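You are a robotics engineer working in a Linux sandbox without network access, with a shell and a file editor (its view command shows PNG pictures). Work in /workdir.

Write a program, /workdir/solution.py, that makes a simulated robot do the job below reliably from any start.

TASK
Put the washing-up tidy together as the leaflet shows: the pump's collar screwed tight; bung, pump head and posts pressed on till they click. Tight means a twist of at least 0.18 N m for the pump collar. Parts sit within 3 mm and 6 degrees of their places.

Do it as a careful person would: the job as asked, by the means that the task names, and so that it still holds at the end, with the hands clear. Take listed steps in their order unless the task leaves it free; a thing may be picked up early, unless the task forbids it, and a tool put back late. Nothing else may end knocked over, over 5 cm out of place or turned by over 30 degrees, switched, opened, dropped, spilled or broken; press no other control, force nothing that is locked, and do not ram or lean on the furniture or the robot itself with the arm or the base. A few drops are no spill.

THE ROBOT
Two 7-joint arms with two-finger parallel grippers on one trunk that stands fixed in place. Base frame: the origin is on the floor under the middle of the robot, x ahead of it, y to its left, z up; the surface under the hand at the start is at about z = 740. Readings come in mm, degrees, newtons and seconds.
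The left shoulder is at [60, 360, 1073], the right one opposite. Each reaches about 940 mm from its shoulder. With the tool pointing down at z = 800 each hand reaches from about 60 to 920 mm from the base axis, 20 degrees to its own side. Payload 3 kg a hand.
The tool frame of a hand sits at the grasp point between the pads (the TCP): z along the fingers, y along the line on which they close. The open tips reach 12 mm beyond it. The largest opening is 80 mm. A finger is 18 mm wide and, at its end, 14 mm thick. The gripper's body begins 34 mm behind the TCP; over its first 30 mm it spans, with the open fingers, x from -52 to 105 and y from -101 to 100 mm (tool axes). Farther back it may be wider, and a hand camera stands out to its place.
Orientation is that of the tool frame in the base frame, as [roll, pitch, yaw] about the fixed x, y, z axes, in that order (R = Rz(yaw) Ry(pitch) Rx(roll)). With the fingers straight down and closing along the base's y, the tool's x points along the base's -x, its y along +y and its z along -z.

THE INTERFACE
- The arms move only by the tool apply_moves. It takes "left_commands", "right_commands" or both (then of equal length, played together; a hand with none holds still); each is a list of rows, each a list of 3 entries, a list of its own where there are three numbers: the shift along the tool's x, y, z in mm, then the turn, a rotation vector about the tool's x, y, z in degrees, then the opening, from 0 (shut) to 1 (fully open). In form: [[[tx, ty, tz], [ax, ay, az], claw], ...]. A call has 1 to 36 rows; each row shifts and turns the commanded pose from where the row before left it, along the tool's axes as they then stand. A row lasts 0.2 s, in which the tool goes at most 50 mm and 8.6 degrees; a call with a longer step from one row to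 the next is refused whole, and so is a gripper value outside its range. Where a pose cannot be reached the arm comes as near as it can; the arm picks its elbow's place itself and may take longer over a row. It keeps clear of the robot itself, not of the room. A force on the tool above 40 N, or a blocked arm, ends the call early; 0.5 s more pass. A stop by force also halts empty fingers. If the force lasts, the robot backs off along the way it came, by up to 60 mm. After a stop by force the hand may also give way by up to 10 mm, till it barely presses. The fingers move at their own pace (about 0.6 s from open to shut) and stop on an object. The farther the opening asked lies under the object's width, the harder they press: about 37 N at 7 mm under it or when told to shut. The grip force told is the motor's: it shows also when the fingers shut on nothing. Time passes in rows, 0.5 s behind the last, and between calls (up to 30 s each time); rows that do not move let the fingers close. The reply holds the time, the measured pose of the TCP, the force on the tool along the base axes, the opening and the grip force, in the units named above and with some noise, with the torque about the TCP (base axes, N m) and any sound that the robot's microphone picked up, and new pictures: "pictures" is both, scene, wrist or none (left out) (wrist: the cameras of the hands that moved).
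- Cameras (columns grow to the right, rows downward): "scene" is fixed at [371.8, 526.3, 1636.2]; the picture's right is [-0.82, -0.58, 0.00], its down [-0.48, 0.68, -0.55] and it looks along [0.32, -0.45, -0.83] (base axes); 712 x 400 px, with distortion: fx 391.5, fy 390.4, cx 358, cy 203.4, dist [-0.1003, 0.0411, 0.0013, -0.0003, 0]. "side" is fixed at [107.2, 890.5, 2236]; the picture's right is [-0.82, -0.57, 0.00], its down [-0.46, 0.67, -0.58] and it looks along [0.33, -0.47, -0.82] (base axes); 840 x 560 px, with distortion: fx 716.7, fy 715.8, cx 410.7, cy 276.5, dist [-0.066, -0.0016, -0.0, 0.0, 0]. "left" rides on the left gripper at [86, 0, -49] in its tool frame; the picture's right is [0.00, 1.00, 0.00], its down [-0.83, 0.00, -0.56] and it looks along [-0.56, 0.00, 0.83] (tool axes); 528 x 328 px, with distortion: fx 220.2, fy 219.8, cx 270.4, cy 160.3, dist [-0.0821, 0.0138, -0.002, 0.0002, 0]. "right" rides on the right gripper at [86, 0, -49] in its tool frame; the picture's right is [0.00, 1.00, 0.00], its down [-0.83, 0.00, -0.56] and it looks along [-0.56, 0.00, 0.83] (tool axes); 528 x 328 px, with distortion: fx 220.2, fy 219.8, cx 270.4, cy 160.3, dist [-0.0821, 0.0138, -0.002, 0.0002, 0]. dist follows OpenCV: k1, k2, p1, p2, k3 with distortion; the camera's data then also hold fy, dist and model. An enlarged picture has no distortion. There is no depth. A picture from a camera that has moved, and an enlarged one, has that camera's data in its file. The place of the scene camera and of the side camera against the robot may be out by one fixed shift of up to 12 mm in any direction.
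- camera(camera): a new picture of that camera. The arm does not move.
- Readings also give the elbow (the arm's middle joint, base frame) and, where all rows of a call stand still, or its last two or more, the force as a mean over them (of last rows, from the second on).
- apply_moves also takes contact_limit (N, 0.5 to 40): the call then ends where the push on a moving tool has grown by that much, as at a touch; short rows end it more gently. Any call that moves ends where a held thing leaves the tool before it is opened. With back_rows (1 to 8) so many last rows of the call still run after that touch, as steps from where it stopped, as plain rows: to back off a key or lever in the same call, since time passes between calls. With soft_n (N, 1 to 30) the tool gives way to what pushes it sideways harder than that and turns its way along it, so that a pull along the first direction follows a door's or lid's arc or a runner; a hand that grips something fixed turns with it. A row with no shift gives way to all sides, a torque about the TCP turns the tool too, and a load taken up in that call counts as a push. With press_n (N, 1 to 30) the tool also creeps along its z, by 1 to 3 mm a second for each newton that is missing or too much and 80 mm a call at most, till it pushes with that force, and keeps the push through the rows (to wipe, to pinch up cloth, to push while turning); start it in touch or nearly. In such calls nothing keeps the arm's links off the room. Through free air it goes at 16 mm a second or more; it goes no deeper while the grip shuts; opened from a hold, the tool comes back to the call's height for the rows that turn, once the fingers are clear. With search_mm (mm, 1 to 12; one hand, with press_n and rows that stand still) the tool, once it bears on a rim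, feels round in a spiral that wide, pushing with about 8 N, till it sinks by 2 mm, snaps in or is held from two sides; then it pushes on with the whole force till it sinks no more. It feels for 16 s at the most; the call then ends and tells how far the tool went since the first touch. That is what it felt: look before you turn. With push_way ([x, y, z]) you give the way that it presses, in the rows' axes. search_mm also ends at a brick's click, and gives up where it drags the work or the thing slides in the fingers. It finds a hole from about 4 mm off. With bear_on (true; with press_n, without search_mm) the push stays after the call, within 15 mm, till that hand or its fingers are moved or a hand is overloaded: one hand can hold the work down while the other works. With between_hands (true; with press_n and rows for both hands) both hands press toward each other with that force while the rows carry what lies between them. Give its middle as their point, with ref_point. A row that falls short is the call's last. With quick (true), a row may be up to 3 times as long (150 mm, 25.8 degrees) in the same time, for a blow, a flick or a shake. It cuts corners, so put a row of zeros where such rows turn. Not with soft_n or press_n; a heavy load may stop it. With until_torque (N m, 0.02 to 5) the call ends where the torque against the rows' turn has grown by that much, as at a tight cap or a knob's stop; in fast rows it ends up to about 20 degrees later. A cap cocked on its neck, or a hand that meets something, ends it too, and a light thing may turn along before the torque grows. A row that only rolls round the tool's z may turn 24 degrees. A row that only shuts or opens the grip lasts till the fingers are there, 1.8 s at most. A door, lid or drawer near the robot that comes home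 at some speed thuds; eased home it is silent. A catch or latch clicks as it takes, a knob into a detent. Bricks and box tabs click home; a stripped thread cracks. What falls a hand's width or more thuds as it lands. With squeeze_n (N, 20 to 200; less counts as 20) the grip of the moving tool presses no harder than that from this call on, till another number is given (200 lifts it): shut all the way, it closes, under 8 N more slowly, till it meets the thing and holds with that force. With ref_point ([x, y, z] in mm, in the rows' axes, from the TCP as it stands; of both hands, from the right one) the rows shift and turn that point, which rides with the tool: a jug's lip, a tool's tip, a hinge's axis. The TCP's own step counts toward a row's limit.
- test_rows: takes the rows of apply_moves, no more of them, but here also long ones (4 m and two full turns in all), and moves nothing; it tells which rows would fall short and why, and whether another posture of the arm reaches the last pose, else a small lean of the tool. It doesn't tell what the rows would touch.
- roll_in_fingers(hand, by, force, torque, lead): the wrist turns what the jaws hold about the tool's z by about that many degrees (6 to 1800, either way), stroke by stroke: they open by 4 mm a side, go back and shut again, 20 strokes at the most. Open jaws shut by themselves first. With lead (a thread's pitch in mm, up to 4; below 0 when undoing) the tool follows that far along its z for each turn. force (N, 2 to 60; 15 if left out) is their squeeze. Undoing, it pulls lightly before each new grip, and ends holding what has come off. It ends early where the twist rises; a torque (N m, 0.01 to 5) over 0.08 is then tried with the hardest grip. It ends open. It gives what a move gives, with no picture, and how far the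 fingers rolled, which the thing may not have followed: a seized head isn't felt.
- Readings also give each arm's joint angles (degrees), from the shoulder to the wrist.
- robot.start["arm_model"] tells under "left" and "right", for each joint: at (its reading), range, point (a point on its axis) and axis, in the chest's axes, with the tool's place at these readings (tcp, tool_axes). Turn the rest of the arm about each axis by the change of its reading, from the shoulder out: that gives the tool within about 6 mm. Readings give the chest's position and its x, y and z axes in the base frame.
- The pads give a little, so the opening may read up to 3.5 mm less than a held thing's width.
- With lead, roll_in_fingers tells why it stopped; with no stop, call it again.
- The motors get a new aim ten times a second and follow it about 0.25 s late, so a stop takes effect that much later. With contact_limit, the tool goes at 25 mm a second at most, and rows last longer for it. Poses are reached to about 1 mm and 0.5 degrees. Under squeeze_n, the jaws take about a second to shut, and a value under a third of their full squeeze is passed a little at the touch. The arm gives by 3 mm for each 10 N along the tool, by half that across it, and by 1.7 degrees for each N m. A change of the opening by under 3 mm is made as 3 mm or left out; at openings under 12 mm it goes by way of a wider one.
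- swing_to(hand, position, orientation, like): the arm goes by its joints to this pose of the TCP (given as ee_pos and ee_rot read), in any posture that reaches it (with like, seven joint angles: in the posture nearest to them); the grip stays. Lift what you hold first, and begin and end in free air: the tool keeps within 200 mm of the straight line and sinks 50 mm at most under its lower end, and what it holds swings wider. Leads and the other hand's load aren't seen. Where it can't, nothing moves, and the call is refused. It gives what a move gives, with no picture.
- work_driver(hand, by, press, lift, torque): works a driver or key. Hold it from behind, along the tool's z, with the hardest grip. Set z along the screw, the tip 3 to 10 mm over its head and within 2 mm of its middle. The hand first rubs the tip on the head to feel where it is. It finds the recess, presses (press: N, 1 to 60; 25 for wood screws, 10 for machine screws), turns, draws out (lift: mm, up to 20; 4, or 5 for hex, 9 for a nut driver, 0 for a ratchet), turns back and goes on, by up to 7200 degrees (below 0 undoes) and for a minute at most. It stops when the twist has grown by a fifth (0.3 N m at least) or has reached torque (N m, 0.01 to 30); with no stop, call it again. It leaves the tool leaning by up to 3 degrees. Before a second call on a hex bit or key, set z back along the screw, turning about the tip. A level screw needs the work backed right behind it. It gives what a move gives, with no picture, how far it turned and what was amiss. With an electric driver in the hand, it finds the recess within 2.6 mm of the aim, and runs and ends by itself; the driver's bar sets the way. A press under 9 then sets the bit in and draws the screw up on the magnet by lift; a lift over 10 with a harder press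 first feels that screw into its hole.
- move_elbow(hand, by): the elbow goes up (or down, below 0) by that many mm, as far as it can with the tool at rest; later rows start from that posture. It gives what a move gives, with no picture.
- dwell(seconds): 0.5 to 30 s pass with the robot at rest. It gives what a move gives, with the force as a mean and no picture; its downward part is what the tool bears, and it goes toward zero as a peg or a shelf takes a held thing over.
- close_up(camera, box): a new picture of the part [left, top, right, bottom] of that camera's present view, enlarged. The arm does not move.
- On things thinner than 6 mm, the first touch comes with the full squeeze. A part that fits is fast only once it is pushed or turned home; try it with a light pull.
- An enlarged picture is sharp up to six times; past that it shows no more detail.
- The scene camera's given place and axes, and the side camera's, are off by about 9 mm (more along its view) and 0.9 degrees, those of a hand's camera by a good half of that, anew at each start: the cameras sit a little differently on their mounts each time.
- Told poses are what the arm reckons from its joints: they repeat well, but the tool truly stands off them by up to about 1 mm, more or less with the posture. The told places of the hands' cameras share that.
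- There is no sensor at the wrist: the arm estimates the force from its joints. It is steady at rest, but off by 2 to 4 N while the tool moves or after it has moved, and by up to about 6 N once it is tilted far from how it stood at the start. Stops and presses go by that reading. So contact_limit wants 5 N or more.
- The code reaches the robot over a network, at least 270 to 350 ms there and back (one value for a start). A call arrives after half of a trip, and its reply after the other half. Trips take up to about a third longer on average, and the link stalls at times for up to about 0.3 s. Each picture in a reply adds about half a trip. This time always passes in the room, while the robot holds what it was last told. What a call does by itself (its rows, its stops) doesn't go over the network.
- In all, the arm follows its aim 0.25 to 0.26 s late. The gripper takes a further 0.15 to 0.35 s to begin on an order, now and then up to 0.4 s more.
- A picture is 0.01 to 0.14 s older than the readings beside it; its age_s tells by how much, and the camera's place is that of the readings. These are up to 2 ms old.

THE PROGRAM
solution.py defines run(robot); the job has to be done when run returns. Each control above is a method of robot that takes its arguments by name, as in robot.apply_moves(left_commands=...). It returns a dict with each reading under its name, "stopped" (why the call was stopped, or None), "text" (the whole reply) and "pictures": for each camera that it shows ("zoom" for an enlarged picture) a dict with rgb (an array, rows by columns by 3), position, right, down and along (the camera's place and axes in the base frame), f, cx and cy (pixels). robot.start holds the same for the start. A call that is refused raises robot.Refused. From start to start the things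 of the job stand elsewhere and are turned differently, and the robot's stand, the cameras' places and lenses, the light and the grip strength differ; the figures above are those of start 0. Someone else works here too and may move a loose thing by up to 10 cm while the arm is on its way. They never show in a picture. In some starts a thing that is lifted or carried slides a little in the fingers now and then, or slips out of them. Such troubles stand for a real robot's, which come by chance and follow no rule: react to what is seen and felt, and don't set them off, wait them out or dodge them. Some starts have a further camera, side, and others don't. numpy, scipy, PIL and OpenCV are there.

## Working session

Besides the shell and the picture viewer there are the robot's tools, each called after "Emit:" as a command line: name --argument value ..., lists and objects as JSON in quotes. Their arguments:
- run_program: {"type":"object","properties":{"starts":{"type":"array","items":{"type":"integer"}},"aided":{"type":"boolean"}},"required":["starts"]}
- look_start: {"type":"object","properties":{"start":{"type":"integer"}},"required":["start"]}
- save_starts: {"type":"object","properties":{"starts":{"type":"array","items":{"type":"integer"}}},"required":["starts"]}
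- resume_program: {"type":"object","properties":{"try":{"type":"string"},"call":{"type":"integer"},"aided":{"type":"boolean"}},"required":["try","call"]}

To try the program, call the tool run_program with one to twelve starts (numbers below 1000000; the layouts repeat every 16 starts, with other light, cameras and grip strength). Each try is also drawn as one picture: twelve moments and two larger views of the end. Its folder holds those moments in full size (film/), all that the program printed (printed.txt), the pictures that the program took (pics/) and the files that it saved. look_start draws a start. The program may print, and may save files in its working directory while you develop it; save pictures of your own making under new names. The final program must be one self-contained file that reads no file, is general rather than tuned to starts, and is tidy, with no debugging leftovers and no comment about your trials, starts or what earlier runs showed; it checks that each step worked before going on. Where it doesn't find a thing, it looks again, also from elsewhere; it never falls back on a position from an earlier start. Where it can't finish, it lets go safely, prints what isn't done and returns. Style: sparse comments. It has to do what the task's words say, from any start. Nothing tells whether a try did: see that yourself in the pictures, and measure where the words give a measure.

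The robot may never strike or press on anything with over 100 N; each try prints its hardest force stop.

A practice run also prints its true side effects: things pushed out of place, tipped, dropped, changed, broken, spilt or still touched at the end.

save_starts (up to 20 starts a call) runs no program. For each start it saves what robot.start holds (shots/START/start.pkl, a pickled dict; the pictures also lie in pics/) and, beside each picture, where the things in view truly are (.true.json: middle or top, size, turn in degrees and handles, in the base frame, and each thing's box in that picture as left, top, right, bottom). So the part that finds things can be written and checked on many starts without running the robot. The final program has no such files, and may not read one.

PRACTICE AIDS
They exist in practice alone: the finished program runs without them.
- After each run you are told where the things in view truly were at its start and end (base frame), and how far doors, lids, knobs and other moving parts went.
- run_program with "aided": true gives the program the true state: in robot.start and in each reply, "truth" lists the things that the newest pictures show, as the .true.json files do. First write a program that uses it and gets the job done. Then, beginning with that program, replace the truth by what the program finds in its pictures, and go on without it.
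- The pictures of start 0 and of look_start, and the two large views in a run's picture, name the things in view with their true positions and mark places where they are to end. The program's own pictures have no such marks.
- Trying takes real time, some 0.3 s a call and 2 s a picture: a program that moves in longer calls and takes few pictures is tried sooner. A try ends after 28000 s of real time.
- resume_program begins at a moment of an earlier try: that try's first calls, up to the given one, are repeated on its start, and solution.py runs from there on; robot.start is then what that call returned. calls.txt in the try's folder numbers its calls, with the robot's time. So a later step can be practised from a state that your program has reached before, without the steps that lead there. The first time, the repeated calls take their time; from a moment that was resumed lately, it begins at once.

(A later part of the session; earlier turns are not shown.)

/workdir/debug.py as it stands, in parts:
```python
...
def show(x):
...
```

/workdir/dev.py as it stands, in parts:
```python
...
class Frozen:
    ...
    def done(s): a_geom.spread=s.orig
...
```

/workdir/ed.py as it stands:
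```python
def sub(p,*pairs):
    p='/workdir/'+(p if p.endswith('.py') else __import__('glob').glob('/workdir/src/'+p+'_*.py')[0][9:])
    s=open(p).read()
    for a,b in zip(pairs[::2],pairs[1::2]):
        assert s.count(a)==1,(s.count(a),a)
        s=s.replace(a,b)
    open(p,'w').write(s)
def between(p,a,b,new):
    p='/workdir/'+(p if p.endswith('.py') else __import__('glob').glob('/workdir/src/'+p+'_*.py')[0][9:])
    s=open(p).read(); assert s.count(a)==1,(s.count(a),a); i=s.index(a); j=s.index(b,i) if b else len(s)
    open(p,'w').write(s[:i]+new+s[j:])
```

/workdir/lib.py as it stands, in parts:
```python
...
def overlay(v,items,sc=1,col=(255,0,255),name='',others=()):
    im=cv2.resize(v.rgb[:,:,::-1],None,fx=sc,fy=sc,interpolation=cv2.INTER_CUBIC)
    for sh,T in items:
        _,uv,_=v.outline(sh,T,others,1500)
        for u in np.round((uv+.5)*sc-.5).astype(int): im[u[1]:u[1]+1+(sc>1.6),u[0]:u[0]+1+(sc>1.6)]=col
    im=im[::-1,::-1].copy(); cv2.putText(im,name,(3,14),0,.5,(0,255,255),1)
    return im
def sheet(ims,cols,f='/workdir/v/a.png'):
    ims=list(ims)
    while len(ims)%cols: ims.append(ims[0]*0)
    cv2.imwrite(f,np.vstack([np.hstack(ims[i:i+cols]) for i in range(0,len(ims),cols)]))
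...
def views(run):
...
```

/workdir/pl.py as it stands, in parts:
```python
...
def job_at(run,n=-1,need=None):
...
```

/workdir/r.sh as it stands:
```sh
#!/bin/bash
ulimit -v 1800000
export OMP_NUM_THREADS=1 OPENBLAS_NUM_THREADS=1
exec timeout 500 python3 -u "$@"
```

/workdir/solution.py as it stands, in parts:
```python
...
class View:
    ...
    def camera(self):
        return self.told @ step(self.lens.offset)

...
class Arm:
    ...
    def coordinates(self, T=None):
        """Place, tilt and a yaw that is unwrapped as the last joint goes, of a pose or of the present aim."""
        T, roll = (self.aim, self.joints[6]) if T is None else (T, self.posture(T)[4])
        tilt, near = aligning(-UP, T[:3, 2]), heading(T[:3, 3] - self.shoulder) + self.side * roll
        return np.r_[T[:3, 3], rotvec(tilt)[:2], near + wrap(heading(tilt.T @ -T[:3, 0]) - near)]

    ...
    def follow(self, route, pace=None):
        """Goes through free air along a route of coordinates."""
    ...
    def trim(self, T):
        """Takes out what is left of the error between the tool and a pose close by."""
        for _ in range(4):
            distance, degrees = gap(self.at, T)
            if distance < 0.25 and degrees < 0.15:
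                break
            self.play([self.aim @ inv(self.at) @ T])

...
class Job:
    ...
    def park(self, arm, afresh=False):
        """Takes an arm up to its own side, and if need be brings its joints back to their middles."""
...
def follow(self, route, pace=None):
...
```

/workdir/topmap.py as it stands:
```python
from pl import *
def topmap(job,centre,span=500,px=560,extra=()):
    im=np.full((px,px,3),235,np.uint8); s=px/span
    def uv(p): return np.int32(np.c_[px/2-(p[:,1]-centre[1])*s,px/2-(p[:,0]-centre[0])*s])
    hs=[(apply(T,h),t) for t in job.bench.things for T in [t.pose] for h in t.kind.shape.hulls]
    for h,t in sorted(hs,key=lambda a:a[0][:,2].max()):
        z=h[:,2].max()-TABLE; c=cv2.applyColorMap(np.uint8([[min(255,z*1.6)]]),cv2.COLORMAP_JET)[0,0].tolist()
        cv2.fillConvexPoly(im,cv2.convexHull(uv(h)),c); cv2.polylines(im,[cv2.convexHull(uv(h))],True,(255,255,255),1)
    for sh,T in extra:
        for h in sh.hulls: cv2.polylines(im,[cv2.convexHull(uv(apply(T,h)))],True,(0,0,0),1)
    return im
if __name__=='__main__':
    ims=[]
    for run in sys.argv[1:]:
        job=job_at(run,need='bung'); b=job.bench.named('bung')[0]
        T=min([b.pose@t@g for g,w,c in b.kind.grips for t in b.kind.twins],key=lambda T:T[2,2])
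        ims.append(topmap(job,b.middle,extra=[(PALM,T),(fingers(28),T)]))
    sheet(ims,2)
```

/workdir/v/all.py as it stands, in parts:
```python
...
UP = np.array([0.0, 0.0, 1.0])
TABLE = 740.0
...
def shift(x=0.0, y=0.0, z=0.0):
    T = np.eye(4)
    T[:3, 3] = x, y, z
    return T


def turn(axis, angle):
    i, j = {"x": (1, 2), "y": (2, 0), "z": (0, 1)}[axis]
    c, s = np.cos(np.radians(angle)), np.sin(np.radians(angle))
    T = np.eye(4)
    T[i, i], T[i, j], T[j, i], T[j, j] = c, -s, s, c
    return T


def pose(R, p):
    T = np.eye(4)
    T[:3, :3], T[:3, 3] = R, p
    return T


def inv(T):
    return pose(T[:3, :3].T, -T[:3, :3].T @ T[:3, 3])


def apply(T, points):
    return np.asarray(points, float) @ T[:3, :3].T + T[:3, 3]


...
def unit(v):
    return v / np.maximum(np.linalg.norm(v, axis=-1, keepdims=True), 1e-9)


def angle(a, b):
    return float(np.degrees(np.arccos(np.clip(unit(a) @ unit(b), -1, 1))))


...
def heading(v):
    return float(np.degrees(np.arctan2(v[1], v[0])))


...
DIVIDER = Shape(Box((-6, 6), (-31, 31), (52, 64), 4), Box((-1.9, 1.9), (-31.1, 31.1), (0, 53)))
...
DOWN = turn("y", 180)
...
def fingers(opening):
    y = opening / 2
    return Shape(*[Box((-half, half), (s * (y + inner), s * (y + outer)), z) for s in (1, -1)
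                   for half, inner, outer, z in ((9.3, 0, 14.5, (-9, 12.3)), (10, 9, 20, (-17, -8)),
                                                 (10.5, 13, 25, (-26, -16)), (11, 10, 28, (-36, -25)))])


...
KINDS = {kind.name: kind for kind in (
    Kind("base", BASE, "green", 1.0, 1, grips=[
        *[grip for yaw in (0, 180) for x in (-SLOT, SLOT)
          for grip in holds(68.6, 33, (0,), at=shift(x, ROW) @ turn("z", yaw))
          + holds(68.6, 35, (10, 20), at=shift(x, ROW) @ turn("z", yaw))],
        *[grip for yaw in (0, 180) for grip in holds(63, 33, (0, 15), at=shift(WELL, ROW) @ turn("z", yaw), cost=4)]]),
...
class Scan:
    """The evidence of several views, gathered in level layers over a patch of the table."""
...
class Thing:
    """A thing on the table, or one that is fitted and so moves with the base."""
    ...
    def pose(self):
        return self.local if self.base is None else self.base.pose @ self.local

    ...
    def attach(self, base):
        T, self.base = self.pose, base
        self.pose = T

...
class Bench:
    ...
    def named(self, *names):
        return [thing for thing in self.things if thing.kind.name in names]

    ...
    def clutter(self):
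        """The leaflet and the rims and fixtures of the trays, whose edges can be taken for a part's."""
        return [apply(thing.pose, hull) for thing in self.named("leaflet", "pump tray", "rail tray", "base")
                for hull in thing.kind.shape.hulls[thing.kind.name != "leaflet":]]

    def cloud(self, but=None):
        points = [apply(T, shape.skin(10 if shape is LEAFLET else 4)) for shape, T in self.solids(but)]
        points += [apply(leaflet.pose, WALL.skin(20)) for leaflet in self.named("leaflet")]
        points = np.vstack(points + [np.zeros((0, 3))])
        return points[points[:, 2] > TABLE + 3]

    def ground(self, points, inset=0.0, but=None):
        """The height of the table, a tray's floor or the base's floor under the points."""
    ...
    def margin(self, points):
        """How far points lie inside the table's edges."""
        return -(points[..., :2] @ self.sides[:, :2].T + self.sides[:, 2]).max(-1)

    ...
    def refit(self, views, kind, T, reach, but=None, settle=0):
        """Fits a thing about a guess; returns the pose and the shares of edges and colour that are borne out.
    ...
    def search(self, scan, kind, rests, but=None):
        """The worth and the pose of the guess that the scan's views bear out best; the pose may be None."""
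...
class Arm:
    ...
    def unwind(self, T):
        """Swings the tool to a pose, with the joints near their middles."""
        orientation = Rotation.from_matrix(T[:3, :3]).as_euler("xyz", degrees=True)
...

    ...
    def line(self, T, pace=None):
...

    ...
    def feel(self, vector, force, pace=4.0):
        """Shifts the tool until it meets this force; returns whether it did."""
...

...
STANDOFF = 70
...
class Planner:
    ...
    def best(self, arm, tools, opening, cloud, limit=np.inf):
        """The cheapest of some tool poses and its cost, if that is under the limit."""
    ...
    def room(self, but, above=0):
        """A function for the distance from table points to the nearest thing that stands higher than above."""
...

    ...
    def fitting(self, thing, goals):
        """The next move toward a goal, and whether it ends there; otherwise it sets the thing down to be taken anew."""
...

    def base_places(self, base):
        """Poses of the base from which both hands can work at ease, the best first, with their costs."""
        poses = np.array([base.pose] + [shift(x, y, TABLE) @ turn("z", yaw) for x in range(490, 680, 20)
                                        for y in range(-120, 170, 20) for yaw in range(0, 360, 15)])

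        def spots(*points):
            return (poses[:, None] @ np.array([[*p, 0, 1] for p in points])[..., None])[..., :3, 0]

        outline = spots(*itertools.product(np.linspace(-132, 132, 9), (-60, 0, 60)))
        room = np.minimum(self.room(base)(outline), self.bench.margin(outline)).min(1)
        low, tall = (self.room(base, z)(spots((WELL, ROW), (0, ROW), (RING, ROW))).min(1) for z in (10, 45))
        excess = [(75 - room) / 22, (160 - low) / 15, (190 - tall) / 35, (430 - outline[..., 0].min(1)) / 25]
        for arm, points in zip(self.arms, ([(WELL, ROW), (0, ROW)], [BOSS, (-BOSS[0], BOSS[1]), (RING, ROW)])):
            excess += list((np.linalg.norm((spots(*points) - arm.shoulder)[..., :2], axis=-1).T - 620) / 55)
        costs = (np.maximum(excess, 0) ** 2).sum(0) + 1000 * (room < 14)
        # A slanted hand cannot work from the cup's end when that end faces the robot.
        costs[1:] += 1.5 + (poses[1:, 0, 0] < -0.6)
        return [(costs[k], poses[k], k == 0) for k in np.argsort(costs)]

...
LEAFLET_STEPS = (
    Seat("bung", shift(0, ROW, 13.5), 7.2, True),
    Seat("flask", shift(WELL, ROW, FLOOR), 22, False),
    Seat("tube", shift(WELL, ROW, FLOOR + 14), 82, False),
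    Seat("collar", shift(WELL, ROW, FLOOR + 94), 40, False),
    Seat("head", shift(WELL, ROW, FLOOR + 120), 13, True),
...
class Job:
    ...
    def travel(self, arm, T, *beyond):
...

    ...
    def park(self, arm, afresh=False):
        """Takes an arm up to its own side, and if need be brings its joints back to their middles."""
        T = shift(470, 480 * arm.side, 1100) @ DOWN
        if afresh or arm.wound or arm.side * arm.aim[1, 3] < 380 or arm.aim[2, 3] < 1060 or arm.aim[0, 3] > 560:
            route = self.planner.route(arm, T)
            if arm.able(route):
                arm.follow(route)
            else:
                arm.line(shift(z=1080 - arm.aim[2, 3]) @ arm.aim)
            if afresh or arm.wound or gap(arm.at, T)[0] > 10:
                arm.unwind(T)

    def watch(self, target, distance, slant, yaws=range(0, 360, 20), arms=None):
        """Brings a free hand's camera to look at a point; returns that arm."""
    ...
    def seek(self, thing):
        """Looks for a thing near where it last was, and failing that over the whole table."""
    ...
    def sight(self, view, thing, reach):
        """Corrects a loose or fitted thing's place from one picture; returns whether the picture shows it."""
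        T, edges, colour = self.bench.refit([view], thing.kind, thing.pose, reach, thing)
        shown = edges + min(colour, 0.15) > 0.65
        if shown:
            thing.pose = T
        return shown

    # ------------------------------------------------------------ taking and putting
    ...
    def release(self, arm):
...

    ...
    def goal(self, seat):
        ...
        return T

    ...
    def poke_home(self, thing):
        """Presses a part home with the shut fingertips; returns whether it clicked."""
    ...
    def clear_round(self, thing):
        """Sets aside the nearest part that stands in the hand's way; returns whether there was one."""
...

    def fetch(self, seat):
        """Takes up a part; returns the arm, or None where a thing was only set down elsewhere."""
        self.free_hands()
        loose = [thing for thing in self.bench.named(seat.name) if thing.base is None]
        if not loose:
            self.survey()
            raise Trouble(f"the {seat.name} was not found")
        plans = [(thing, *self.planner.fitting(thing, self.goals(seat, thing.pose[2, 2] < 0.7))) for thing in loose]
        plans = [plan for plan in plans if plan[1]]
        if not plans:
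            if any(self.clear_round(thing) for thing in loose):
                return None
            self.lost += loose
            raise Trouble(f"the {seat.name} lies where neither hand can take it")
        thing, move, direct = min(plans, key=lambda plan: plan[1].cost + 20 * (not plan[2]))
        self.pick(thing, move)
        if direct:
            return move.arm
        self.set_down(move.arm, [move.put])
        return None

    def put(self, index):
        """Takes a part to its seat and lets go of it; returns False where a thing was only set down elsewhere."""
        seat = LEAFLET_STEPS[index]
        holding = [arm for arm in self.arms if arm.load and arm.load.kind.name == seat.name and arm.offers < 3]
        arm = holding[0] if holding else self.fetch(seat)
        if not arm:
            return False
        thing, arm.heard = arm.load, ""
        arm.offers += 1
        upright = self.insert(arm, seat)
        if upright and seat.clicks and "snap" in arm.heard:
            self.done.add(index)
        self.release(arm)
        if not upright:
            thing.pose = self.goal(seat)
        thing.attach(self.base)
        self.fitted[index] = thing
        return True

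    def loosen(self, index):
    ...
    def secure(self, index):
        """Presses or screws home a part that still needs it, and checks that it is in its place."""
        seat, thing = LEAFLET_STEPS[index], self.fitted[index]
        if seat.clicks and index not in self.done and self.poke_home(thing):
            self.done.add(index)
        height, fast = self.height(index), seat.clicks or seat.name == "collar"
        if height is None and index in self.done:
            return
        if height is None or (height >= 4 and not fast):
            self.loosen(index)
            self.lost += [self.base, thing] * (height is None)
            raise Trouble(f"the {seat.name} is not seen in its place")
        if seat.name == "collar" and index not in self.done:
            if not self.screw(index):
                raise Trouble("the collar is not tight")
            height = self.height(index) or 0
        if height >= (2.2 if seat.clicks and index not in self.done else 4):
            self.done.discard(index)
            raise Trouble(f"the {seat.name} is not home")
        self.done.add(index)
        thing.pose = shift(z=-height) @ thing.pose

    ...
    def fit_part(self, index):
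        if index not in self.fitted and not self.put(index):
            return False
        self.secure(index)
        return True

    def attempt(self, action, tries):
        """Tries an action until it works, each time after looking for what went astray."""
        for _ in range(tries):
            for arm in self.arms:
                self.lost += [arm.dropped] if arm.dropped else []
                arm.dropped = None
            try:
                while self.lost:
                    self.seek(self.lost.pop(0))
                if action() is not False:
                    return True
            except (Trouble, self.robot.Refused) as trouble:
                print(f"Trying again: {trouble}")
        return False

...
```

```bash
cd /workdir; cat > t.py <<'EOF'
from pl import *
V,L=views('025_start27')
ims=[]
for a in (181,184,187,202,205,208):
    vs=[V[a],V[a+1]]; job=job_at('025_start27',a); job.bench.sides=np.array([[-1,0,240],[1,0,-1100],[0,1,-600],[0,-1,-520.]])
    c=np.array([685,-156.]); reach=135+DIVIDER.reach; t0=time.time()
    w,T=job.bench.search(Scan(vs,c-reach,c+reach,job.bench.clutter()),KINDS['divider'],range(2))
    print(a,round(w,2),show(T),apply(T,DIVIDER.middle),angle(T[:3,2],UP),round(time.time()-t0,1))
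    v=V[a+2]; th=Thing(KINDS['divider'],T)
    for s in (0,15):
        P,e,c=job.bench.refit([v],th.kind,T,7,None,s); print('   sight',s,round(e,2),round(c,2),apply(P,DIVIDER.middle),angle(P[:3,2],UP))
    if a in(181,202): ims+=[overlay(vs[0],[(DIVIDER,T)]),overlay(v,[(DIVIDER,T)])]
sheet(ims,2)
EOF
./r.sh t.py
```

```text
181 1.2 <681.6 -185.5 763.2 t78.4 y-94.7> [ 688.23 -155.44  756.83] 101.64144512888876 1.3
   sight 0 0.89 0.92 [ 686.09 -154.85  757.17] 104.0254401244993
   sight 15 0.83 0.9 [ 686.25 -155.57  758.56] 104.98519004970039
184 1.21 <681.6 -186.8 756.4 t85.7 y-60.6> [ 687.06 -155.97  753.99] 94.32410187622585 1.2
   sight 0 0.63 0.93 [ 685.61 -153.56  753.54] 101.06824218003271
   sight 15 0.75 0.92 [ 686.43 -154.72  757.02] 102.63918651768087
187 1.25 <680.1 -186.4 761.2 t80.3 y-91.9> [ 686.58 -156.15  755.91] 99.69407725983136 1.2
   sight 0 0.0 0.0 [ 686.58 -156.15  755.91] 99.69407725990702
   sight 15 0.0 0.0 [ 686.58 -156.15  755.91] 99.69407726043664
202 1.25 <679.8 -186.1 762.4 t79.3 y-91.2> [ 686.42 -155.99  756.58] 100.6508307387771 1.2
   sight 0 0.82 0.89 [ 684.15 -155.55  756.52] 102.311238433844
   sight 15 0.83 0.89 [ 684.49 -155.36  756.93] 103.07304549811106
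205 1.17 <682.6 -186.5 754.6 t87.3 y-46.7> [ 687.57 -155.58  753.14] 92.73891751730785 1.2
   sight 0 0.51 0.92 [ 682.2  -156.29  753.66] 94.37545693518615
   sight 15 0.91 0.91 [ 685.1  -155.23  757.52] 103.55232381722976
208 1.27 <679.7 -186.1 762.7 t79.0 y-92.6> [ 686.37 -155.98  756.68] 101.006646964843 1.3
   sight 0 0.9 0.93 [ 685.75 -155.83  757.51] 101.22834630899102
   sight 15 0.7 0.94 [ 685.81 -155.49  756.71] 102.76169869380018
```

View /workdir/v/a.png

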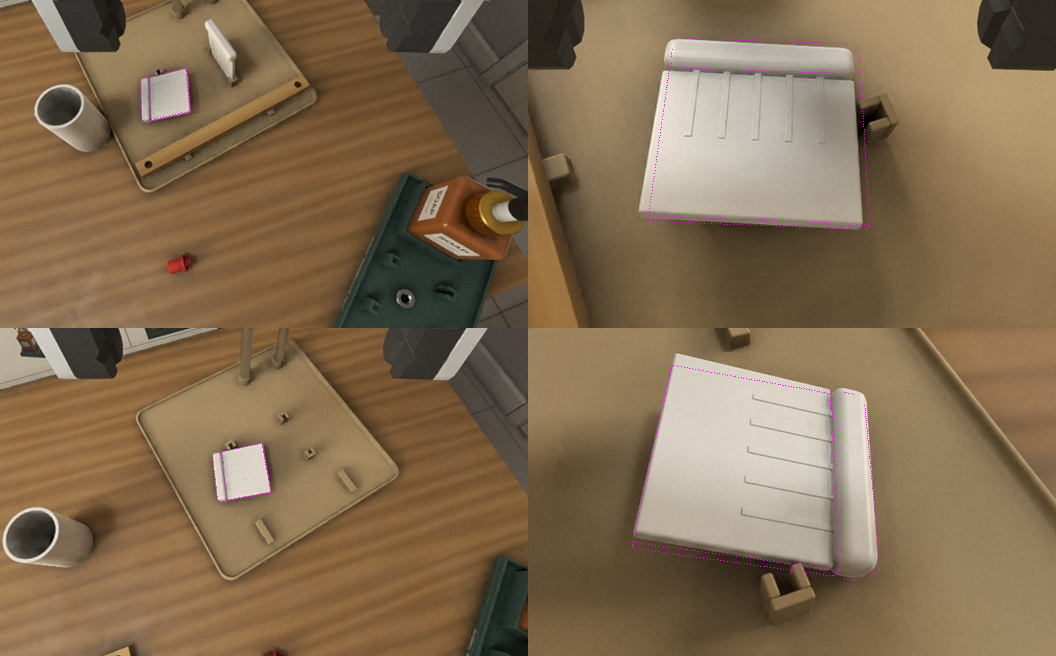

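```bash
cd /workdir; cat > t.py <<'EOF'
from ed import *
sub('g','''                arm.unwind(T)

    def watch''','''                with contextlib.suppress(self.robot.Refused):
                    arm.unwind(T)

    def watch''',
'''        T, edges, colour = self.bench.refit([view], thing.kind, thing.pose, reach, thing)
        shown = edges + min(colour, 0.15) > 0.65
        if shown:
            thing.pose = T
        return shown
''','''        for settle in (0, 15) if abs(thing.pose[2, 2]) < 0.9 else (0,):
            T, edges, colour = self.bench.refit([view], thing.kind, thing.pose, reach, thing, settle)
            if edges + min(colour, 0.15) > 0.65:
                thing.pose = T
                return True
        return False
''',
'''    def fetch(self, seat):''','''    def shove(self, thing):
        """Pushes a thing out into more room with the shut fingertips; returns whether there was a way to."""
        arm, T, way = self.planner.shove(thing)
        if arm is None:
            return False
        arm.opening = 0
        self.travel(arm, shift(z=30) @ T, T)
        self.lost.append(thing)
        if not arm.feel([0, 0, -30], 8):
            arm.feel(way, 9)
        arm.line(shift(*STANDOFF * UP - 8 * unit(way)) @ arm.aim, 15)
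        return True

    def fetch(self, seat):''',
'''            if any(self.clear_round(thing) for thing in loose):
                return None''','''            if any(remedy(thing) for remedy in (self.clear_round, self.shove) for thing in loose):
                return None''',
'''    def put(self, index):''','''    def standing_in(self, seat):
        """The part, not yet counted as fitted, that stands in a seat, or None."""
        for thing in self.bench.named(seat.name):
            x, y, z = apply(inv(self.goal(seat)), thing.pose[:3, 3])
            if (thing.base is None and all(arm.load is not thing for arm in self.arms) and thing.pose[2, 2] > 0.98
                    and np.hypot(x, y) < 4 and abs(z) < (seat.entry if seat.clicks else 4)):
                return thing
        return None

    def put(self, index):''',
'''        if upright and seat.clicks and "snap" in arm.heard:
            self.done.add(index)
        self.release(arm)
        if not upright:
            thing.pose = self.goal(seat)
        thing.attach(self.base)
        self.fitted[index] = thing
        return True
''','''        if seat.clicks and "snap" in arm.heard:
            self.done.add(index)
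        arm.held = arm.held if upright else inv(arm.at) @ self.goal(seat)
        self.fasten(index, thing)
        self.release(arm)
        if index in self.done and not upright:
            self.poke_home(thing)
        return True

    def fasten(self, index, thing):
        thing.attach(self.base)
        self.fitted[index] = thing
''',
'''        height, fast = self.height(index), seat.clicks or seat.name == "collar"
        if height is None and index in self.done:
            return
''','''        height, fast = self.height(index), seat.clicks or seat.name == "collar"
        if height is None:
            self.seek(self.base)
            height = self.height(index)
        if height is None and index in self.done:
            return
''',
'''            self.lost += [self.base, thing] * (height is None)''','''            self.lost += [thing] * (height is None)''',
'''        if index not in self.fitted and not self.put(index):
            return False
''','''        if index not in self.fitted:
            thing = self.standing_in(LEAFLET_STEPS[index])
            if thing:
                self.fasten(index, thing)
            elif not self.put(index):
                return False
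''',
'''                    self.seek(self.lost.pop(0))
''','''                    self.seek(self.lost[0])
                    self.lost = self.lost[1:]
''')
sub('f','''    def base_places(self, base):''','''    def shove(self, thing):
        """The arm, the tool pose and the shift with which shut fingers push a thing into the most room."""
        skin, rest = apply(thing.pose, thing.kind.shape.skin(4)), self.bench.cloud(thing)
        floor, some = self.bench.ground(thing.middle), skin[::1 + len(skin) // 150]
        rest = rest[(rest[:, 2] > floor + 1.5) & (np.linalg.norm(rest - thing.middle, axis=1) < 500)]
        low, tall = self.room(thing, floor + 1.5 - TABLE), self.room(thing, 35)

        def worth(way):
            gaps = [low(some + f * way).min() for f in np.linspace(0, 1, 11)]
            end = thing.middle + way
            if min(gaps) < min(gaps[0] - 1.5, 12) or self.bench.margin(end) < 90:
                return -np.inf
            return min(gaps[-1], 35) + min(tall(end), 170) / 3 - np.linalg.norm(end[:2] - [560, 0]) / 12

        ways = [turn("z", yaw)[:3, 0] * length for yaw in range(0, 360, 20) for length in (30, 70, 110)]
        for _, way in sorted(((-value, way) for way in ways if (value := worth(way)) > -np.inf), key=lambda one: one[0]):
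            along, across = (skin - thing.middle) @ unit(way), (skin - thing.middle) @ np.cross(UP, unit(way))
            back = -along[abs(across) < 17].min() + 21
            tip = max(floor + 1.6, skin[abs(across) < 8, 2].max() - 5)
            start, way = shift(*(thing.middle - back * unit(way))[:2], tip + 12.3), way + 8 * unit(way)
            tools = start @ np.array([turn("z", heading(way) + yaw) for yaw in (0, 90, 180, 270)]) @ DOWN
            swept = np.vstack([skin] + [rest - f * way for f in np.linspace(0, 1, 9)])
            _, T, arm = min(((*self.best(arm, tools, 0, swept), arm) for arm in self.arms), key=lambda one: one[0])
            if T is not None:
                return arm, T, way
        return None, None, None

    def base_places(self, base):''')
EOF
./r.sh t.py; cat > t.py <<'EOF'
from topmap import *
ims=[]
for name,n in (('tube',91),('head',124),('bar',-1)):
    job=job_at('025_start26',n)
    if name=='bar': job.bench.things.append(Thing(KINDS['bar'],shift(576.5,-178.5,749)@turn('z',109.5)@turn('x',90)))
    t=job.bench.named(name)[0]; t0=time.time(); arm,T,way=job.planner.shove(t); print(show(t),show(arm),show(T),way,time.time()-t0)
    ims.append(topmap(job,t.middle,px=420,extra=[(fingers(0),T),(t.kind.shape,shift(*way)@t.pose)]))
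    t.pose=shift(*way)@t.pose; seat=[s for s in LEAFLET_STEPS if s.name==name][0]
    print(show(job.planner.fitting(t,[job.base.pose@seat.place])))
sheet(ims,3)
EOF
./r.sh t.py
```

```text
Traceback (most recent call last):
  File "/workdir/t.py", line 6, in <module>
    t=job.bench.named(name)[0]; t0=time.time(); arm,T,way=job.planner.shove(t); print(show(t),show(arm),show(T),way,time.time()-t0)
      ~~~~~~~~~~~~~~~~~~~~~^^^
IndexError: list index out of range
```

View /workdir/v/a.png

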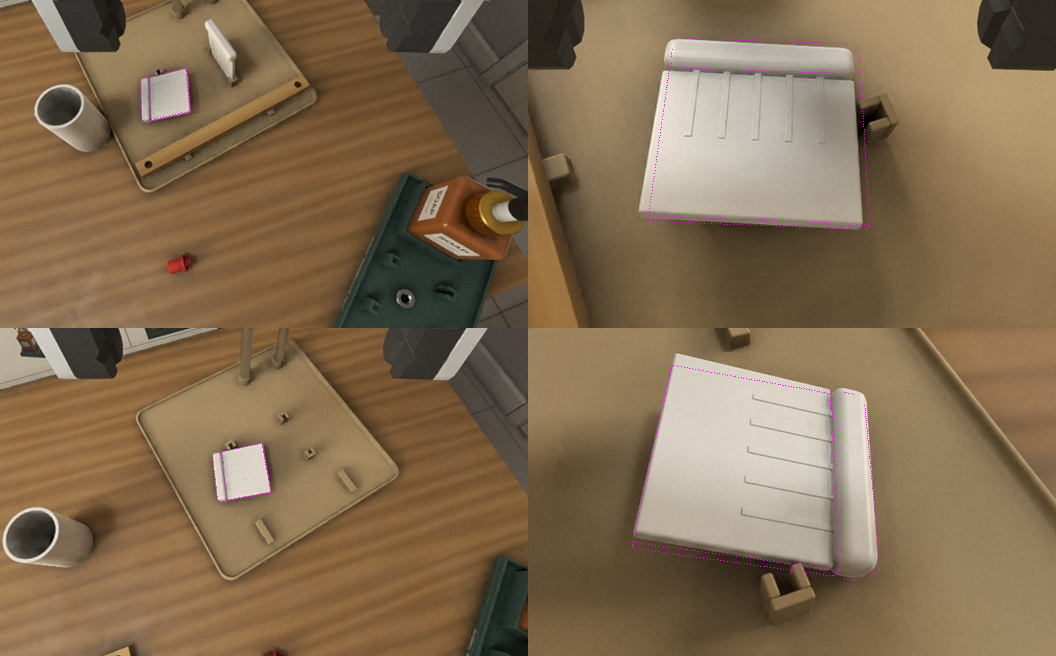

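```bash
cd /workdir; sed -i "s/('tube',91),('head',124)/('tube',92),('head',125)/" t.py; ./r.sh t.py
```

```text
Traceback (most recent call last):
  File "/workdir/t.py", line 6, in <module>
    t=job.bench.named(name)[0]; t0=time.time(); arm,T,way=job.planner.shove(t); print(show(t),show(arm),show(T),way,time.time()-t0)
                                                          ~~~~~~~~~~~~~~~~~^^^
  File "/workdir/v/all.py", line 1378, in shove
    for _, way in sorted(((-value, way) for way in ways if (value := worth(way)) > -np.inf), key=lambda one: one[0]):
                  ~~~~~~^^^^^^^^^^^^^^^^^^^^^^^^^^^^^^^^^^^^^^^^^^^^^^^^^^^^^^^^^^^^^^^^^^^^^^^^^^^^^^^^^^^^^^^^^^^^
  File "/workdir/v/all.py", line 1378, in <genexpr>
    for _, way in sorted(((-value, way) for way in ways if (value := worth(way)) > -np.inf), key=lambda one: one[0]):
                                                                     ~~~~~^^^^^
  File "/workdir/v/all.py", line 1375, in worth
    return min(gaps[-1], 35) + min(tall(end), 170) / 3 - np.linalg.norm(end[:2] - [560, 0]) / 12
                                   ~~~~^^^^^
  File "/workdir/v/all.py", line 1308, in <lambda>
    return lambda places: tree.query(places[..., :2], distance_upper_bound=200)[0].clip(0, 200)
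                          ^^^^^^^^^^^^^^^^^^^^^^^^^^^^^^^^^^^^^^^^^^^^^^^^^^^^^^^^^^^^^
AttributeError: 'float' object has no attribute 'clip'
```

```bash
cd /workdir; sed -i 's/return lambda places: tree.query(places\[..., :2\], distance_upper_bound=200)\[0\].clip(0, 200)/return lambda places: np.minimum(tree.query(places[..., :2], distance_upper_bound=200)[0], 200)/' src/f_plan.py; ./r.sh t.py
```

```text
tube<700.6 210.6 743.6 t83.1 y25.0> left <698.5 146.7 766.5 t0.0 y20.0> [73.3  26.68  0.  ] 0.67720627784729
(Move(3.9 left w16 <801.4 178.4 755.8 t0.1 y115.0> -> <435.4 375.0 743.5 t83.0 y90.0>) False)
head<729.2 336.2 750.9 t77.9 y-9.7> left <705.8 356.3 775.4 t0.0 y-150.0> [  59.   -102.19    0.  ] 0.49683094024658203
(Move(6.1 left w17 <787.0 232.9 757.6 t2.9 y47.7> -> <507.1 -218.5 752.7 t80.0 y55.5>) False)
bar<576.5 -178.5 749.0 t90.0 y109.5> right <629.1 -215.9 765.3 t0.0 y-130.0> [-90.39  75.85   0.  ] 0.23439264297485352
(None True)
```

```bash
cd /workdir; cat > x.py <<'EOF'

def run(robot):
    job = Job(robot); arm = job.arms[1]; arm.opening = 0
    c = np.array([584, -176, 0.]); way = turn("z", 199)[:3, 0]
    T = shift(*(c - way * 28)[:2], 753 + 12.3) @ turn("z", 19) @ DOWN
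    arm.line(shift(z=1000 - arm.aim[2, 3]) @ arm.aim); arm.line(shift(z=235) @ T); arm.line(shift(z=30) @ T); arm.line(T); arm.trim(T)
    for k in range(5):
        print(arm.feel(way * 10, 9), arm.at[:3, 3])
        r = robot.camera(camera="right"); print([(t["centre"], t["tilt"], t["yaw"]) for t in r["truth"] if t["name"] == "bamboo bar"])
    arm.line(shift(z=70) @ arm.aim)
    r = robot.camera(camera="right"); print([(t["centre"], t["tilt"], t["yaw"]) for t in r["truth"] if t["name"] == "bamboo bar"])
EOF
cat src/[a-z]_*.py x.py > solution.py; sed -n '949,953p' runs/025_start26/calls.txt | cut -c1-100
```

```text
949 1830.3 s test_rows
950 1834.7 s apply_moves
951 1835.0 s close_up
952 1840.9 s test_rows
953 1845.1 s apply_moves
```

Emit:
resume_program --try "025_start26" --call 951 --aided true

```text
start 26: the program crashed; ended at 1842 s after 2 calls; force stops 0; side effects: none; picture: runs/026_start26/film.png
truly, at the start (base frame, mm): tidy base middle [706.0, 94.0, 758.0], turned -35.0 degrees; square soap flask middle [917.0, 542.0, 788.0], turned 72.0 degrees; pump tube middle [825.0, 400.0, 809.0], turned -90.0 degrees; sponge divider middle [752.0, -194.0, 777.0], turned -87.0 degrees; sponge divider middle [757.0, -274.0, 777.0], turned -87.0 degrees; brush holder middle [484.0, -39.0, 779.0], turned 42.0 degrees; bamboo bar middle [673.0, -238.0, 758.0], turned -87.0 degrees; pump collar middle [789.0, 508.0, 754.0], turned -128.0 degrees; pump head middle [697.0, 475.0, 759.0], turned 26.0 degrees; drain bung middle [797.0, 449.0, 754.0], turned 59.0 degrees; rail post middle [866.0, -257.0, 827.0], turned -87.0 degrees; rail post middle [869.0, -312.0, 827.0], turned -87.0 degrees; pump insert middle [750.0, 450.0, 785.0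], turned -90.0 degrees; rail insert middle [770.0, -233.0, 749.0], turned -87.0 degrees
truly, at the end (base frame, mm): tidy base middle [554.0, 124.0, 758.0], turned 148.0 degrees; square soap flask middle [635.0, 88.0, 801.0], turned 57.0 degrees; pump tube middle [727.0, 157.0, 751.0], turned -159.0 degrees; sponge divider middle [539.0, 149.0, 785.0], turned 148.0 degrees; sponge divider middle [582.0, 122.0, 785.0], turned -32.0 degrees; brush holder middle [486.0, 181.0, 792.0], turned 22.0 degrees; bamboo bar middle [584.0, -176.0, 749.0], turned -71.0 degrees; pump collar middle [635.0, 88.0, 847.0], turned 104.0 degrees; pump head middle [730.0, 317.0, 749.0], turned 0.0 degrees; drain bung middle [560.0, 135.0, 767.0], turned 134.0 degrees; rail post middle [620.0, 33.0, 836.0], turned 13.0 degrees; rail post middle [439.0, 140.0, 834.0], turned -47.0 degrees; rail insert middle [770.0, -233.0, 749.0], turned -87.0 degrees
Traceback (most recent call last):
  File "solution.py", line 2018, in run
    arm.line(shift(z=1000 - arm.aim[2, 3]) @ arm.aim); arm.line(shift(z=235) @ T); arm.line(shift(z=30) @ T); arm.line(T); arm.trim(T)
                                                       ~~~~~~~~^^^^^^^^^^^^^^^^^^
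  File "solution.py", line 1141, in line
    self.follow([a, b], pace)
    ~~~~~~~~~~~^^^^^^^^^^^^^^
  File "solution.py", line 1136, in follow
    raise Trouble(f"the {self.name} arm fell short of its aim")
<run_path>.Trouble: the right arm fell short of its aim
```

```bash
cd /workdir; sed -i 's/arm.line(shift(z=235) @ T);/arm.unwind(shift(z=235) @ T);/' x.py; cat src/[a-z]_*.py x.py > solution.py
```

```text
(no output)
```

Emit:
resume_program --try "025_start26" --call 951 --aided true

```text
start 26: the program crashed; ended at 1838 s after 2 calls; force stops 0; side effects: none; picture: runs/027_start26/film.png
truly, at the start (base frame, mm): tidy base middle [706.0, 94.0, 758.0], turned -35.0 degrees; square soap flask middle [917.0, 542.0, 788.0], turned 72.0 degrees; pump tube middle [825.0, 400.0, 809.0], turned -90.0 degrees; sponge divider middle [752.0, -194.0, 777.0], turned -87.0 degrees; sponge divider middle [757.0, -274.0, 777.0], turned -87.0 degrees; brush holder middle [484.0, -39.0, 779.0], turned 42.0 degrees; bamboo bar middle [673.0, -238.0, 758.0], turned -87.0 degrees; pump collar middle [789.0, 508.0, 754.0], turned -128.0 degrees; pump head middle [697.0, 475.0, 759.0], turned 26.0 degrees; drain bung middle [797.0, 449.0, 754.0], turned 59.0 degrees; rail post middle [866.0, -257.0, 827.0], turned -87.0 degrees; rail post middle [869.0, -312.0, 827.0], turned -87.0 degrees; pump insert middle [750.0, 450.0, 785.0], turned -90.0 degrees; rail insert middle [770.0, -233.0, 749.0], turned -87.0 degrees
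truly, at the end (base frame, mm): tidy base middle [554.0, 124.0, 758.0], turned 148.0 degrees; square soap flask middle [635.0, 88.0, 801.0], turned 57.0 degrees; pump tube middle [727.0, 157.0, 751.0], turned -159.0 degrees; sponge divider middle [539.0, 149.0, 785.0], turned 148.0 degrees; sponge divider middle [582.0, 122.0, 785.0], turned -32.0 degrees; brush holder middle [486.0, 181.0, 792.0], turned 22.0 degrees; bamboo bar middle [584.0, -176.0, 749.0], turned -71.0 degrees; pump collar middle [635.0, 88.0, 847.0], turned 104.0 degrees; pump head middle [730.0, 317.0, 749.0], turned 0.0 degrees; drain bung middle [560.0, 135.0, 767.0], turned 134.0 degrees; rail post middle [620.0, 33.0, 836.0], turned 13.0 degrees; rail post middle [439.0, 140.0, 834.0], turned -47.0 degrees
Traceback (most recent call last):
  File "solution.py", line 2018, in run
    arm.line(shift(z=1000 - arm.aim[2, 3]) @ arm.aim); arm.unwind(shift(z=235) @ T); arm.line(shift(z=30) @ T); arm.line(T); arm.trim(T)
                                                       ~~~~~~~~~~^^^^^^^^^^^^^^^^^^
  File "solution.py", line 1037, in unwind
    self.read(self.robot.swing_to(hand=self.name, position=T[:3, 3].tolist(),
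              ~~~~~~~~~~~~~~~~~~~^^^^^^^^^^^^^^^^^^^^^^^^^^^^^^^^^^^^^^^^^^^^
Refused: it found no way there; nothing moved
```

```bash
cd /workdir; cat > x.py <<'EOF'

def run(robot):
    job = Job(robot); 
    for arm in job.arms: print(arm.name, arm.at[:3,3], arm.joints, arm.coordinates())
    arm = job.arms[1]; arm.opening = 0
    job.park(job.arms[0]); job.park(arm, True)
    c = np.array([584, -176, 0.]); way = turn("z", 199)[:3, 0]
    T = shift(*(c - way * 28)[:2], 753 + 12.3) @ turn("z", 19) @ DOWN
    arm.follow([arm.coordinates(), arm.coordinates(shift(z=235) @ T)]); arm.line(shift(z=30) @ T); arm.line(T); arm.trim(T)
    for k in range(5):
        print(arm.feel(way * 10, 9), arm.at[:3, 3])
        r = robot.camera(camera="right"); print([(t["centre"], t["tilt"], t["yaw"]) for t in r["truth"] if t["name"] == "bamboo bar"])
    arm.line(shift(z=70) @ arm.aim)
    r = robot.camera(camera="right"); print([(t["centre"], t["tilt"], t["yaw"]) for t in r["truth"] if t["name"] == "bamboo bar"])
EOF
cat src/[a-z]_*.py x.py > solution.py
```

```text
(no output)
```

Emit:
resume_program --try "025_start26" --call 951 --aided true

```text
start 26: the program crashed; ended at 1840 s after 2 calls; force stops 0; side effects: none; picture: runs/028_start26/film.png
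truly, at the start (base frame, mm): tidy base middle [706.0, 94.0, 758.0], turned -35.0 degrees; square soap flask middle [917.0, 542.0, 788.0], turned 72.0 degrees; pump tube middle [825.0, 400.0, 809.0], turned -90.0 degrees; sponge divider middle [752.0, -194.0, 777.0], turned -87.0 degrees; sponge divider middle [757.0, -274.0, 777.0], turned -87.0 degrees; brush holder middle [484.0, -39.0, 779.0], turned 42.0 degrees; bamboo bar middle [673.0, -238.0, 758.0], turned -87.0 degrees; pump collar middle [789.0, 508.0, 754.0], turned -128.0 degrees; pump head middle [697.0, 475.0, 759.0], turned 26.0 degrees; drain bung middle [797.0, 449.0, 754.0], turned 59.0 degrees; rail post middle [866.0, -257.0, 827.0], turned -87.0 degrees; rail post middle [869.0, -312.0, 827.0], turned -87.0 degrees; pump insert middle [750.0, 450.0, 785.0], turned -90.0 degrees; rail insert middle [770.0, -233.0, 749.0], turned -87.0 degrees
truly, at the end (base frame, mm): tidy base middle [554.0, 124.0, 758.0], turned 148.0 degrees; square soap flask middle [635.0, 88.0, 801.0], turned 57.0 degrees; pump tube middle [727.0, 157.0, 751.0], turned -159.0 degrees; sponge divider middle [539.0, 149.0, 785.0], turned 148.0 degrees; sponge divider middle [582.0, 122.0, 785.0], turned -32.0 degrees; brush holder middle [486.0, 181.0, 792.0], turned 22.0 degrees; bamboo bar middle [584.0, -176.0, 749.0], turned -71.0 degrees; pump collar middle [635.0, 88.0, 847.0], turned 104.0 degrees; pump head middle [730.0, 317.0, 749.0], turned 0.0 degrees; drain bung middle [560.0, 135.0, 767.0], turned 134.0 degrees; rail post middle [620.0, 33.0, 836.0], turned 13.0 degrees; rail post middle [439.0, 140.0, 834.0], turned -47.0 degrees
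left [ 492.  -120.7 1194.1] [7.1, 30.2, 53.4, 70.4, -10.2, 94.1, 76.5] [ 492.         -120.7        1194.1          -4.46768712   13.37676895
   19.66289877]
right [ 470.1 -480.3 1099.7] [-14.0, -22.1, -2.1, 137.5, -0.9, 64.8, -15.6] [ 4.70100000e+02 -4.80300000e+02  1.09970000e+03  7.00446639e-15
  1.00000000e-01  5.32907052e-15]
Traceback (most recent call last):
  File "solution.py", line 2018, in run
    job.park(job.arms[0]); job.park(arm, True)
    ~~~~~~~~^^^^^^^^^^^^^
  File "solution.py", line 1480, in park
    arm.follow(route)
    ~~~~~~~~~~^^^^^^^
  File "solution.py", line 1136, in follow
    raise Trouble(f"the {self.name} arm fell short of its aim")
<run_path>.Trouble: the left arm fell short of its aim
```

```bash
cd /workdir; cat > t.py <<'EOF'
from ed import *
sub('x.py','    job.park(job.arms[0]); job.park(arm, True)\n','''    try: job.park(job.arms[0])
    except Trouble: a = job.arms[0]; print(a.at, a.joints, a.stopped); job.park(a, True)
''')
EOF
./r.sh t.py; cat src/[a-z]_*.py x.py > solution.py
```

```text
(no output)
```

Emit:
resume_program --try "025_start26" --call 951 --aided true

```text
start 26: the program ran to its end; ended at 1866 s after 24 calls; force stops 0; side effects: none; picture: runs/029_start26/film.png
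truly, at the start (base frame, mm): tidy base middle [706.0, 94.0, 758.0], turned -35.0 degrees; square soap flask middle [917.0, 542.0, 788.0], turned 72.0 degrees; pump tube middle [825.0, 400.0, 809.0], turned -90.0 degrees; sponge divider middle [752.0, -194.0, 777.0], turned -87.0 degrees; sponge divider middle [757.0, -274.0, 777.0], turned -87.0 degrees; brush holder middle [484.0, -39.0, 779.0], turned 42.0 degrees; bamboo bar middle [673.0, -238.0, 758.0], turned -87.0 degrees; pump collar middle [789.0, 508.0, 754.0], turned -128.0 degrees; pump head middle [697.0, 475.0, 759.0], turned 26.0 degrees; drain bung middle [797.0, 449.0, 754.0], turned 59.0 degrees; rail post middle [866.0, -257.0, 827.0], turned -87.0 degrees; rail post middle [869.0, -312.0, 827.0], turned -87.0 degrees; pump insert middle [750.0, 450.0, 785.0], turned -90.0 degrees; rail insert middle [770.0, -233.0, 749.0], turned -87.0 degrees
truly, at the end (base frame, mm): tidy base middle [554.0, 124.0, 758.0], turned 148.0 degrees; square soap flask middle [635.0, 88.0, 801.0], turned 57.0 degrees; pump tube middle [727.0, 157.0, 751.0], turned -159.0 degrees; sponge divider middle [539.0, 149.0, 785.0], turned 148.0 degrees; sponge divider middle [582.0, 122.0, 785.0], turned -32.0 degrees; brush holder middle [486.0, 181.0, 792.0], turned 22.0 degrees; bamboo bar middle [549.0, -189.0, 749.0], turned -71.0 degrees; pump collar middle [635.0, 88.0, 847.0], turned 104.0 degrees; pump head middle [730.0, 317.0, 749.0], turned 0.0 degrees; drain bung middle [560.0, 135.0, 767.0], turned 134.0 degrees; rail post middle [620.0, 33.0, 836.0], turned 13.0 degrees; rail post middle [439.0, 140.0, 834.0], turned -47.0 degrees; rail insert middle [770.0, -233.0, 749.0], turned -87.0 degrees
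left [ 492.  -120.7 1194.1] [7.1, 30.2, 53.4, 70.4, -10.2, 94.1, 76.5] [ 492.         -120.7        1194.1          -4.46768712   13.37676895
   19.66289877]
right [ 470.1 -480.3 1099.7] [-14.0, -22.1, -2.1, 137.5, -0.9, 64.8, -15.6] [ 4.70100000e+02 -4.80300000e+02  1.09970000e+03  7.00446639e-15
  1.00000000e-01  5.32907052e-15]
[[-9.99984769e-01 -5.24802066e-03 -1.70870828e-03  4.67500000e+02]
 [-5.23595586e-03  9.99961859e-01 -6.99030285e-03  4.79600000e+02]
 [ 1.74532837e-03 -6.98124966e-03 -9.99974108e-01  1.09690000e+03]
 [ 0.00000000e+00  0.00000000e+00  0.00000000e+00  1.00000000e+00]] [-35.6, -23.6, 17.4, 138.1, 8.0, 64.9, -22.7] 
False [ 601.2 -170.2  765.3]
[([584.0, -176.0, 749.0], 90, -71.0)]
False [ 592.2 -173.7  765.3]
[([577.0, -178.0, 749.0], 90, -70.0)]
False [ 582.4 -176.6  766.2]
[([568.0, -182.0, 749.0], 90, -69.0)]
False [ 573.2 -180.1  765.7]
[([559.0, -185.0, 749.0], 90, -70.0)]
False [ 563.9 -183.5  765.2]
[([549.0, -189.0, 749.0], 90, -71.0)]
[([549.0, -189.0, 749.0], 90, -71.0)]
```

```bash
cd /workdir; cat > x.py <<'EOF'

def run(robot):
    job = Job(robot); arm = job.arms[1]; arm.opening = 0
    try: job.park(job.arms[0])
    except Trouble: pass
    def bar():
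        r = robot.camera(camera="right"); t = [t for t in r["truth"] if t["name"] == "bamboo bar"][0]; print(t["centre"], t["tilt"], t["yaw"]); return t
    c = np.array([584, -176, 0.]); way = turn("z", 199)[:3, 0]
    arm.follow([arm.coordinates(), arm.coordinates(shift(*c[:2], 1000) @ turn("z", 19) @ DOWN)])
    for off in (0, 8, 10, 12):
        T = shift(*(c + way * off)[:2], 758 + 12.3 + 4) @ turn("z", 19) @ DOWN
        arm.line(shift(z=30) @ T); arm.line(T); arm.trim(T)
        print("off", off, arm.feel([0, 0, -8], 6, 1), arm.at[:3, 3])
        print(arm.feel(way * 22 - UP * 1.5, 20, 2), arm.at[:3, 3]); bar()
        arm.line(shift(z=50) @ arm.aim); t = bar(); c = np.array(t["centre"])
        if t["tilt"] != 90: break
EOF
cat src/[a-z]_*.py x.py > solution.py
```

```text
(no output)
```

Emit:
resume_program --try "025_start26" --call 951 --aided true

```text
start 26: the program ran to its end; ended at 1905 s after 47 calls; force stops 0; side effects: none; picture: runs/030_start26/film.png
truly, at the start (base frame, mm): tidy base middle [706.0, 94.0, 758.0], turned -35.0 degrees; square soap flask middle [917.0, 542.0, 788.0], turned 72.0 degrees; pump tube middle [825.0, 400.0, 809.0], turned -90.0 degrees; sponge divider middle [752.0, -194.0, 777.0], turned -87.0 degrees; sponge divider middle [757.0, -274.0, 777.0], turned -87.0 degrees; brush holder middle [484.0, -39.0, 779.0], turned 42.0 degrees; bamboo bar middle [673.0, -238.0, 758.0], turned -87.0 degrees; pump collar middle [789.0, 508.0, 754.0], turned -128.0 degrees; pump head middle [697.0, 475.0, 759.0], turned 26.0 degrees; drain bung middle [797.0, 449.0, 754.0], turned 59.0 degrees; rail post middle [866.0, -257.0, 827.0], turned -87.0 degrees; rail post middle [869.0, -312.0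, 827.0], turned -87.0 degrees; pump insert middle [750.0, 450.0, 785.0], turned -90.0 degrees; rail insert middle [770.0, -233.0, 749.0], turned -87.0 degrees
truly, at the end (base frame, mm): tidy base middle [554.0, 124.0, 758.0], turned 148.0 degrees; square soap flask middle [635.0, 88.0, 801.0], turned 57.0 degrees; pump tube middle [727.0, 157.0, 751.0], turned -159.0 degrees; sponge divider middle [539.0, 149.0, 785.0], turned 148.0 degrees; sponge divider middle [582.0, 122.0, 785.0], turned -32.0 degrees; brush holder middle [486.0, 181.0, 792.0], turned 22.0 degrees; bamboo bar middle [568.0, -180.0, 749.0], turned -70.0 degrees; pump collar middle [635.0, 88.0, 847.0], turned 104.0 degrees; pump head middle [730.0, 317.0, 749.0], turned 0.0 degrees; drain bung middle [560.0, 135.0, 767.0], turned 134.0 degrees; rail post middle [620.0, 33.0, 836.0], turned 13.0 degrees; rail post middle [439.0, 140.0, 834.0], turned -47.0 degrees; rail insert middle [770.0, -233.0, 749.0], turned -87.0 degrees
off 0 True [ 583.5 -176.1  770.6]
False [ 563.7 -182.3  770.4]
[569.0, -181.0, 749.0] 90 -70.0
[569.0, -181.0, 749.0] 90 -70.0
off 8 True [ 561.6 -183.7  770.5]
False [ 541.2 -191.4  769.1]
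[568.0, -181.0, 749.0] 90 -70.0
[568.0, -181.0, 749.0] 90 -70.0
off 10 True [ 558.4 -184.8  770.6]
False [ 537.8 -192.3  768.8]
[568.0, -180.0, 749.0] 90 -70.0
[568.0, -180.0, 749.0] 90 -70.0
off 12 True [ 556.2 -184.1  770.5]
False [ 535.6 -191.   769.2]
[568.0, -180.0, 749.0] 90 -70.0
[568.0, -180.0, 749.0] 90 -70.0
```

```bash
cd /workdir; sed -i 's/for off in (0, 8, 10, 12)/for off in (10, 7, 4, 1)/; s/print(arm.feel(way \* 22 - UP \* 1.5, 20, 2), arm.at\[:3, 3\]); bar()/arm.play([shift(z=-2.5) @ arm.aim] * 2); print(arm.feel(way * 7, 25, 2), arm.at[:3, 3]); bar(); print(arm.feel(way * 10 - UP * 2, 25, 2), arm.at[:3, 3]); bar()/' x.py; cat src/[a-z]_*.py x.py > solution.py
```

```text
(no output)
```

Emit:
resume_program --try "025_start26" --call 951 --aided true

```text
start 26: the program ran to its end; ended at 1861 s after 17 calls; force stops 0; side effects: none; picture: runs/031_start26/film.png
truly, at the start (base frame, mm): tidy base middle [706.0, 94.0, 758.0], turned -35.0 degrees; square soap flask middle [917.0, 542.0, 788.0], turned 72.0 degrees; pump tube middle [825.0, 400.0, 809.0], turned -90.0 degrees; sponge divider middle [752.0, -194.0, 777.0], turned -87.0 degrees; sponge divider middle [757.0, -274.0, 777.0], turned -87.0 degrees; brush holder middle [484.0, -39.0, 779.0], turned 42.0 degrees; bamboo bar middle [673.0, -238.0, 758.0], turned -87.0 degrees; pump collar middle [789.0, 508.0, 754.0], turned -128.0 degrees; pump head middle [697.0, 475.0, 759.0], turned 26.0 degrees; drain bung middle [797.0, 449.0, 754.0], turned 59.0 degrees; rail post middle [866.0, -257.0, 827.0], turned -87.0 degrees; rail post middle [869.0, -312.0, 827.0], turned -87.0 degrees; pump insert middle [750.0, 450.0, 785.0], turned -90.0 degrees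; rail insert middle [770.0, -233.0, 749.0], turned -87.0 degrees
truly, at the end (base frame, mm): tidy base middle [554.0, 124.0, 758.0], turned 148.0 degrees; square soap flask middle [635.0, 88.0, 801.0], turned 57.0 degrees; pump tube middle [727.0, 157.0, 751.0], turned -159.0 degrees; sponge divider middle [539.0, 149.0, 785.0], turned 148.0 degrees; sponge divider middle [582.0, 122.0, 785.0], turned -32.0 degrees; brush holder middle [486.0, 181.0, 792.0], turned 22.0 degrees; bamboo bar middle [577.0, -178.0, 746.0], turned -70.0 degrees; pump collar middle [635.0, 88.0, 847.0], turned 104.0 degrees; pump head middle [730.0, 317.0, 749.0], turned 0.0 degrees; drain bung middle [560.0, 135.0, 767.0], turned 134.0 degrees; rail post middle [620.0, 33.0, 836.0], turned 13.0 degrees; rail post middle [439.0, 140.0, 834.0], turned -47.0 degrees; rail insert middle [770.0, -233.0, 749.0], turned -87.0 degrees
off 10 True [ 574.8 -179.6  770.8]
False [ 568.7 -181.4  770.6]
[582.0, -177.0, 750.0] 70 -71.0
False [ 558.3 -184.4  766.1]
[577.0, -178.0, 746.0] 0 -70.0
[577.0, -178.0, 746.0] 0 -70.0
```

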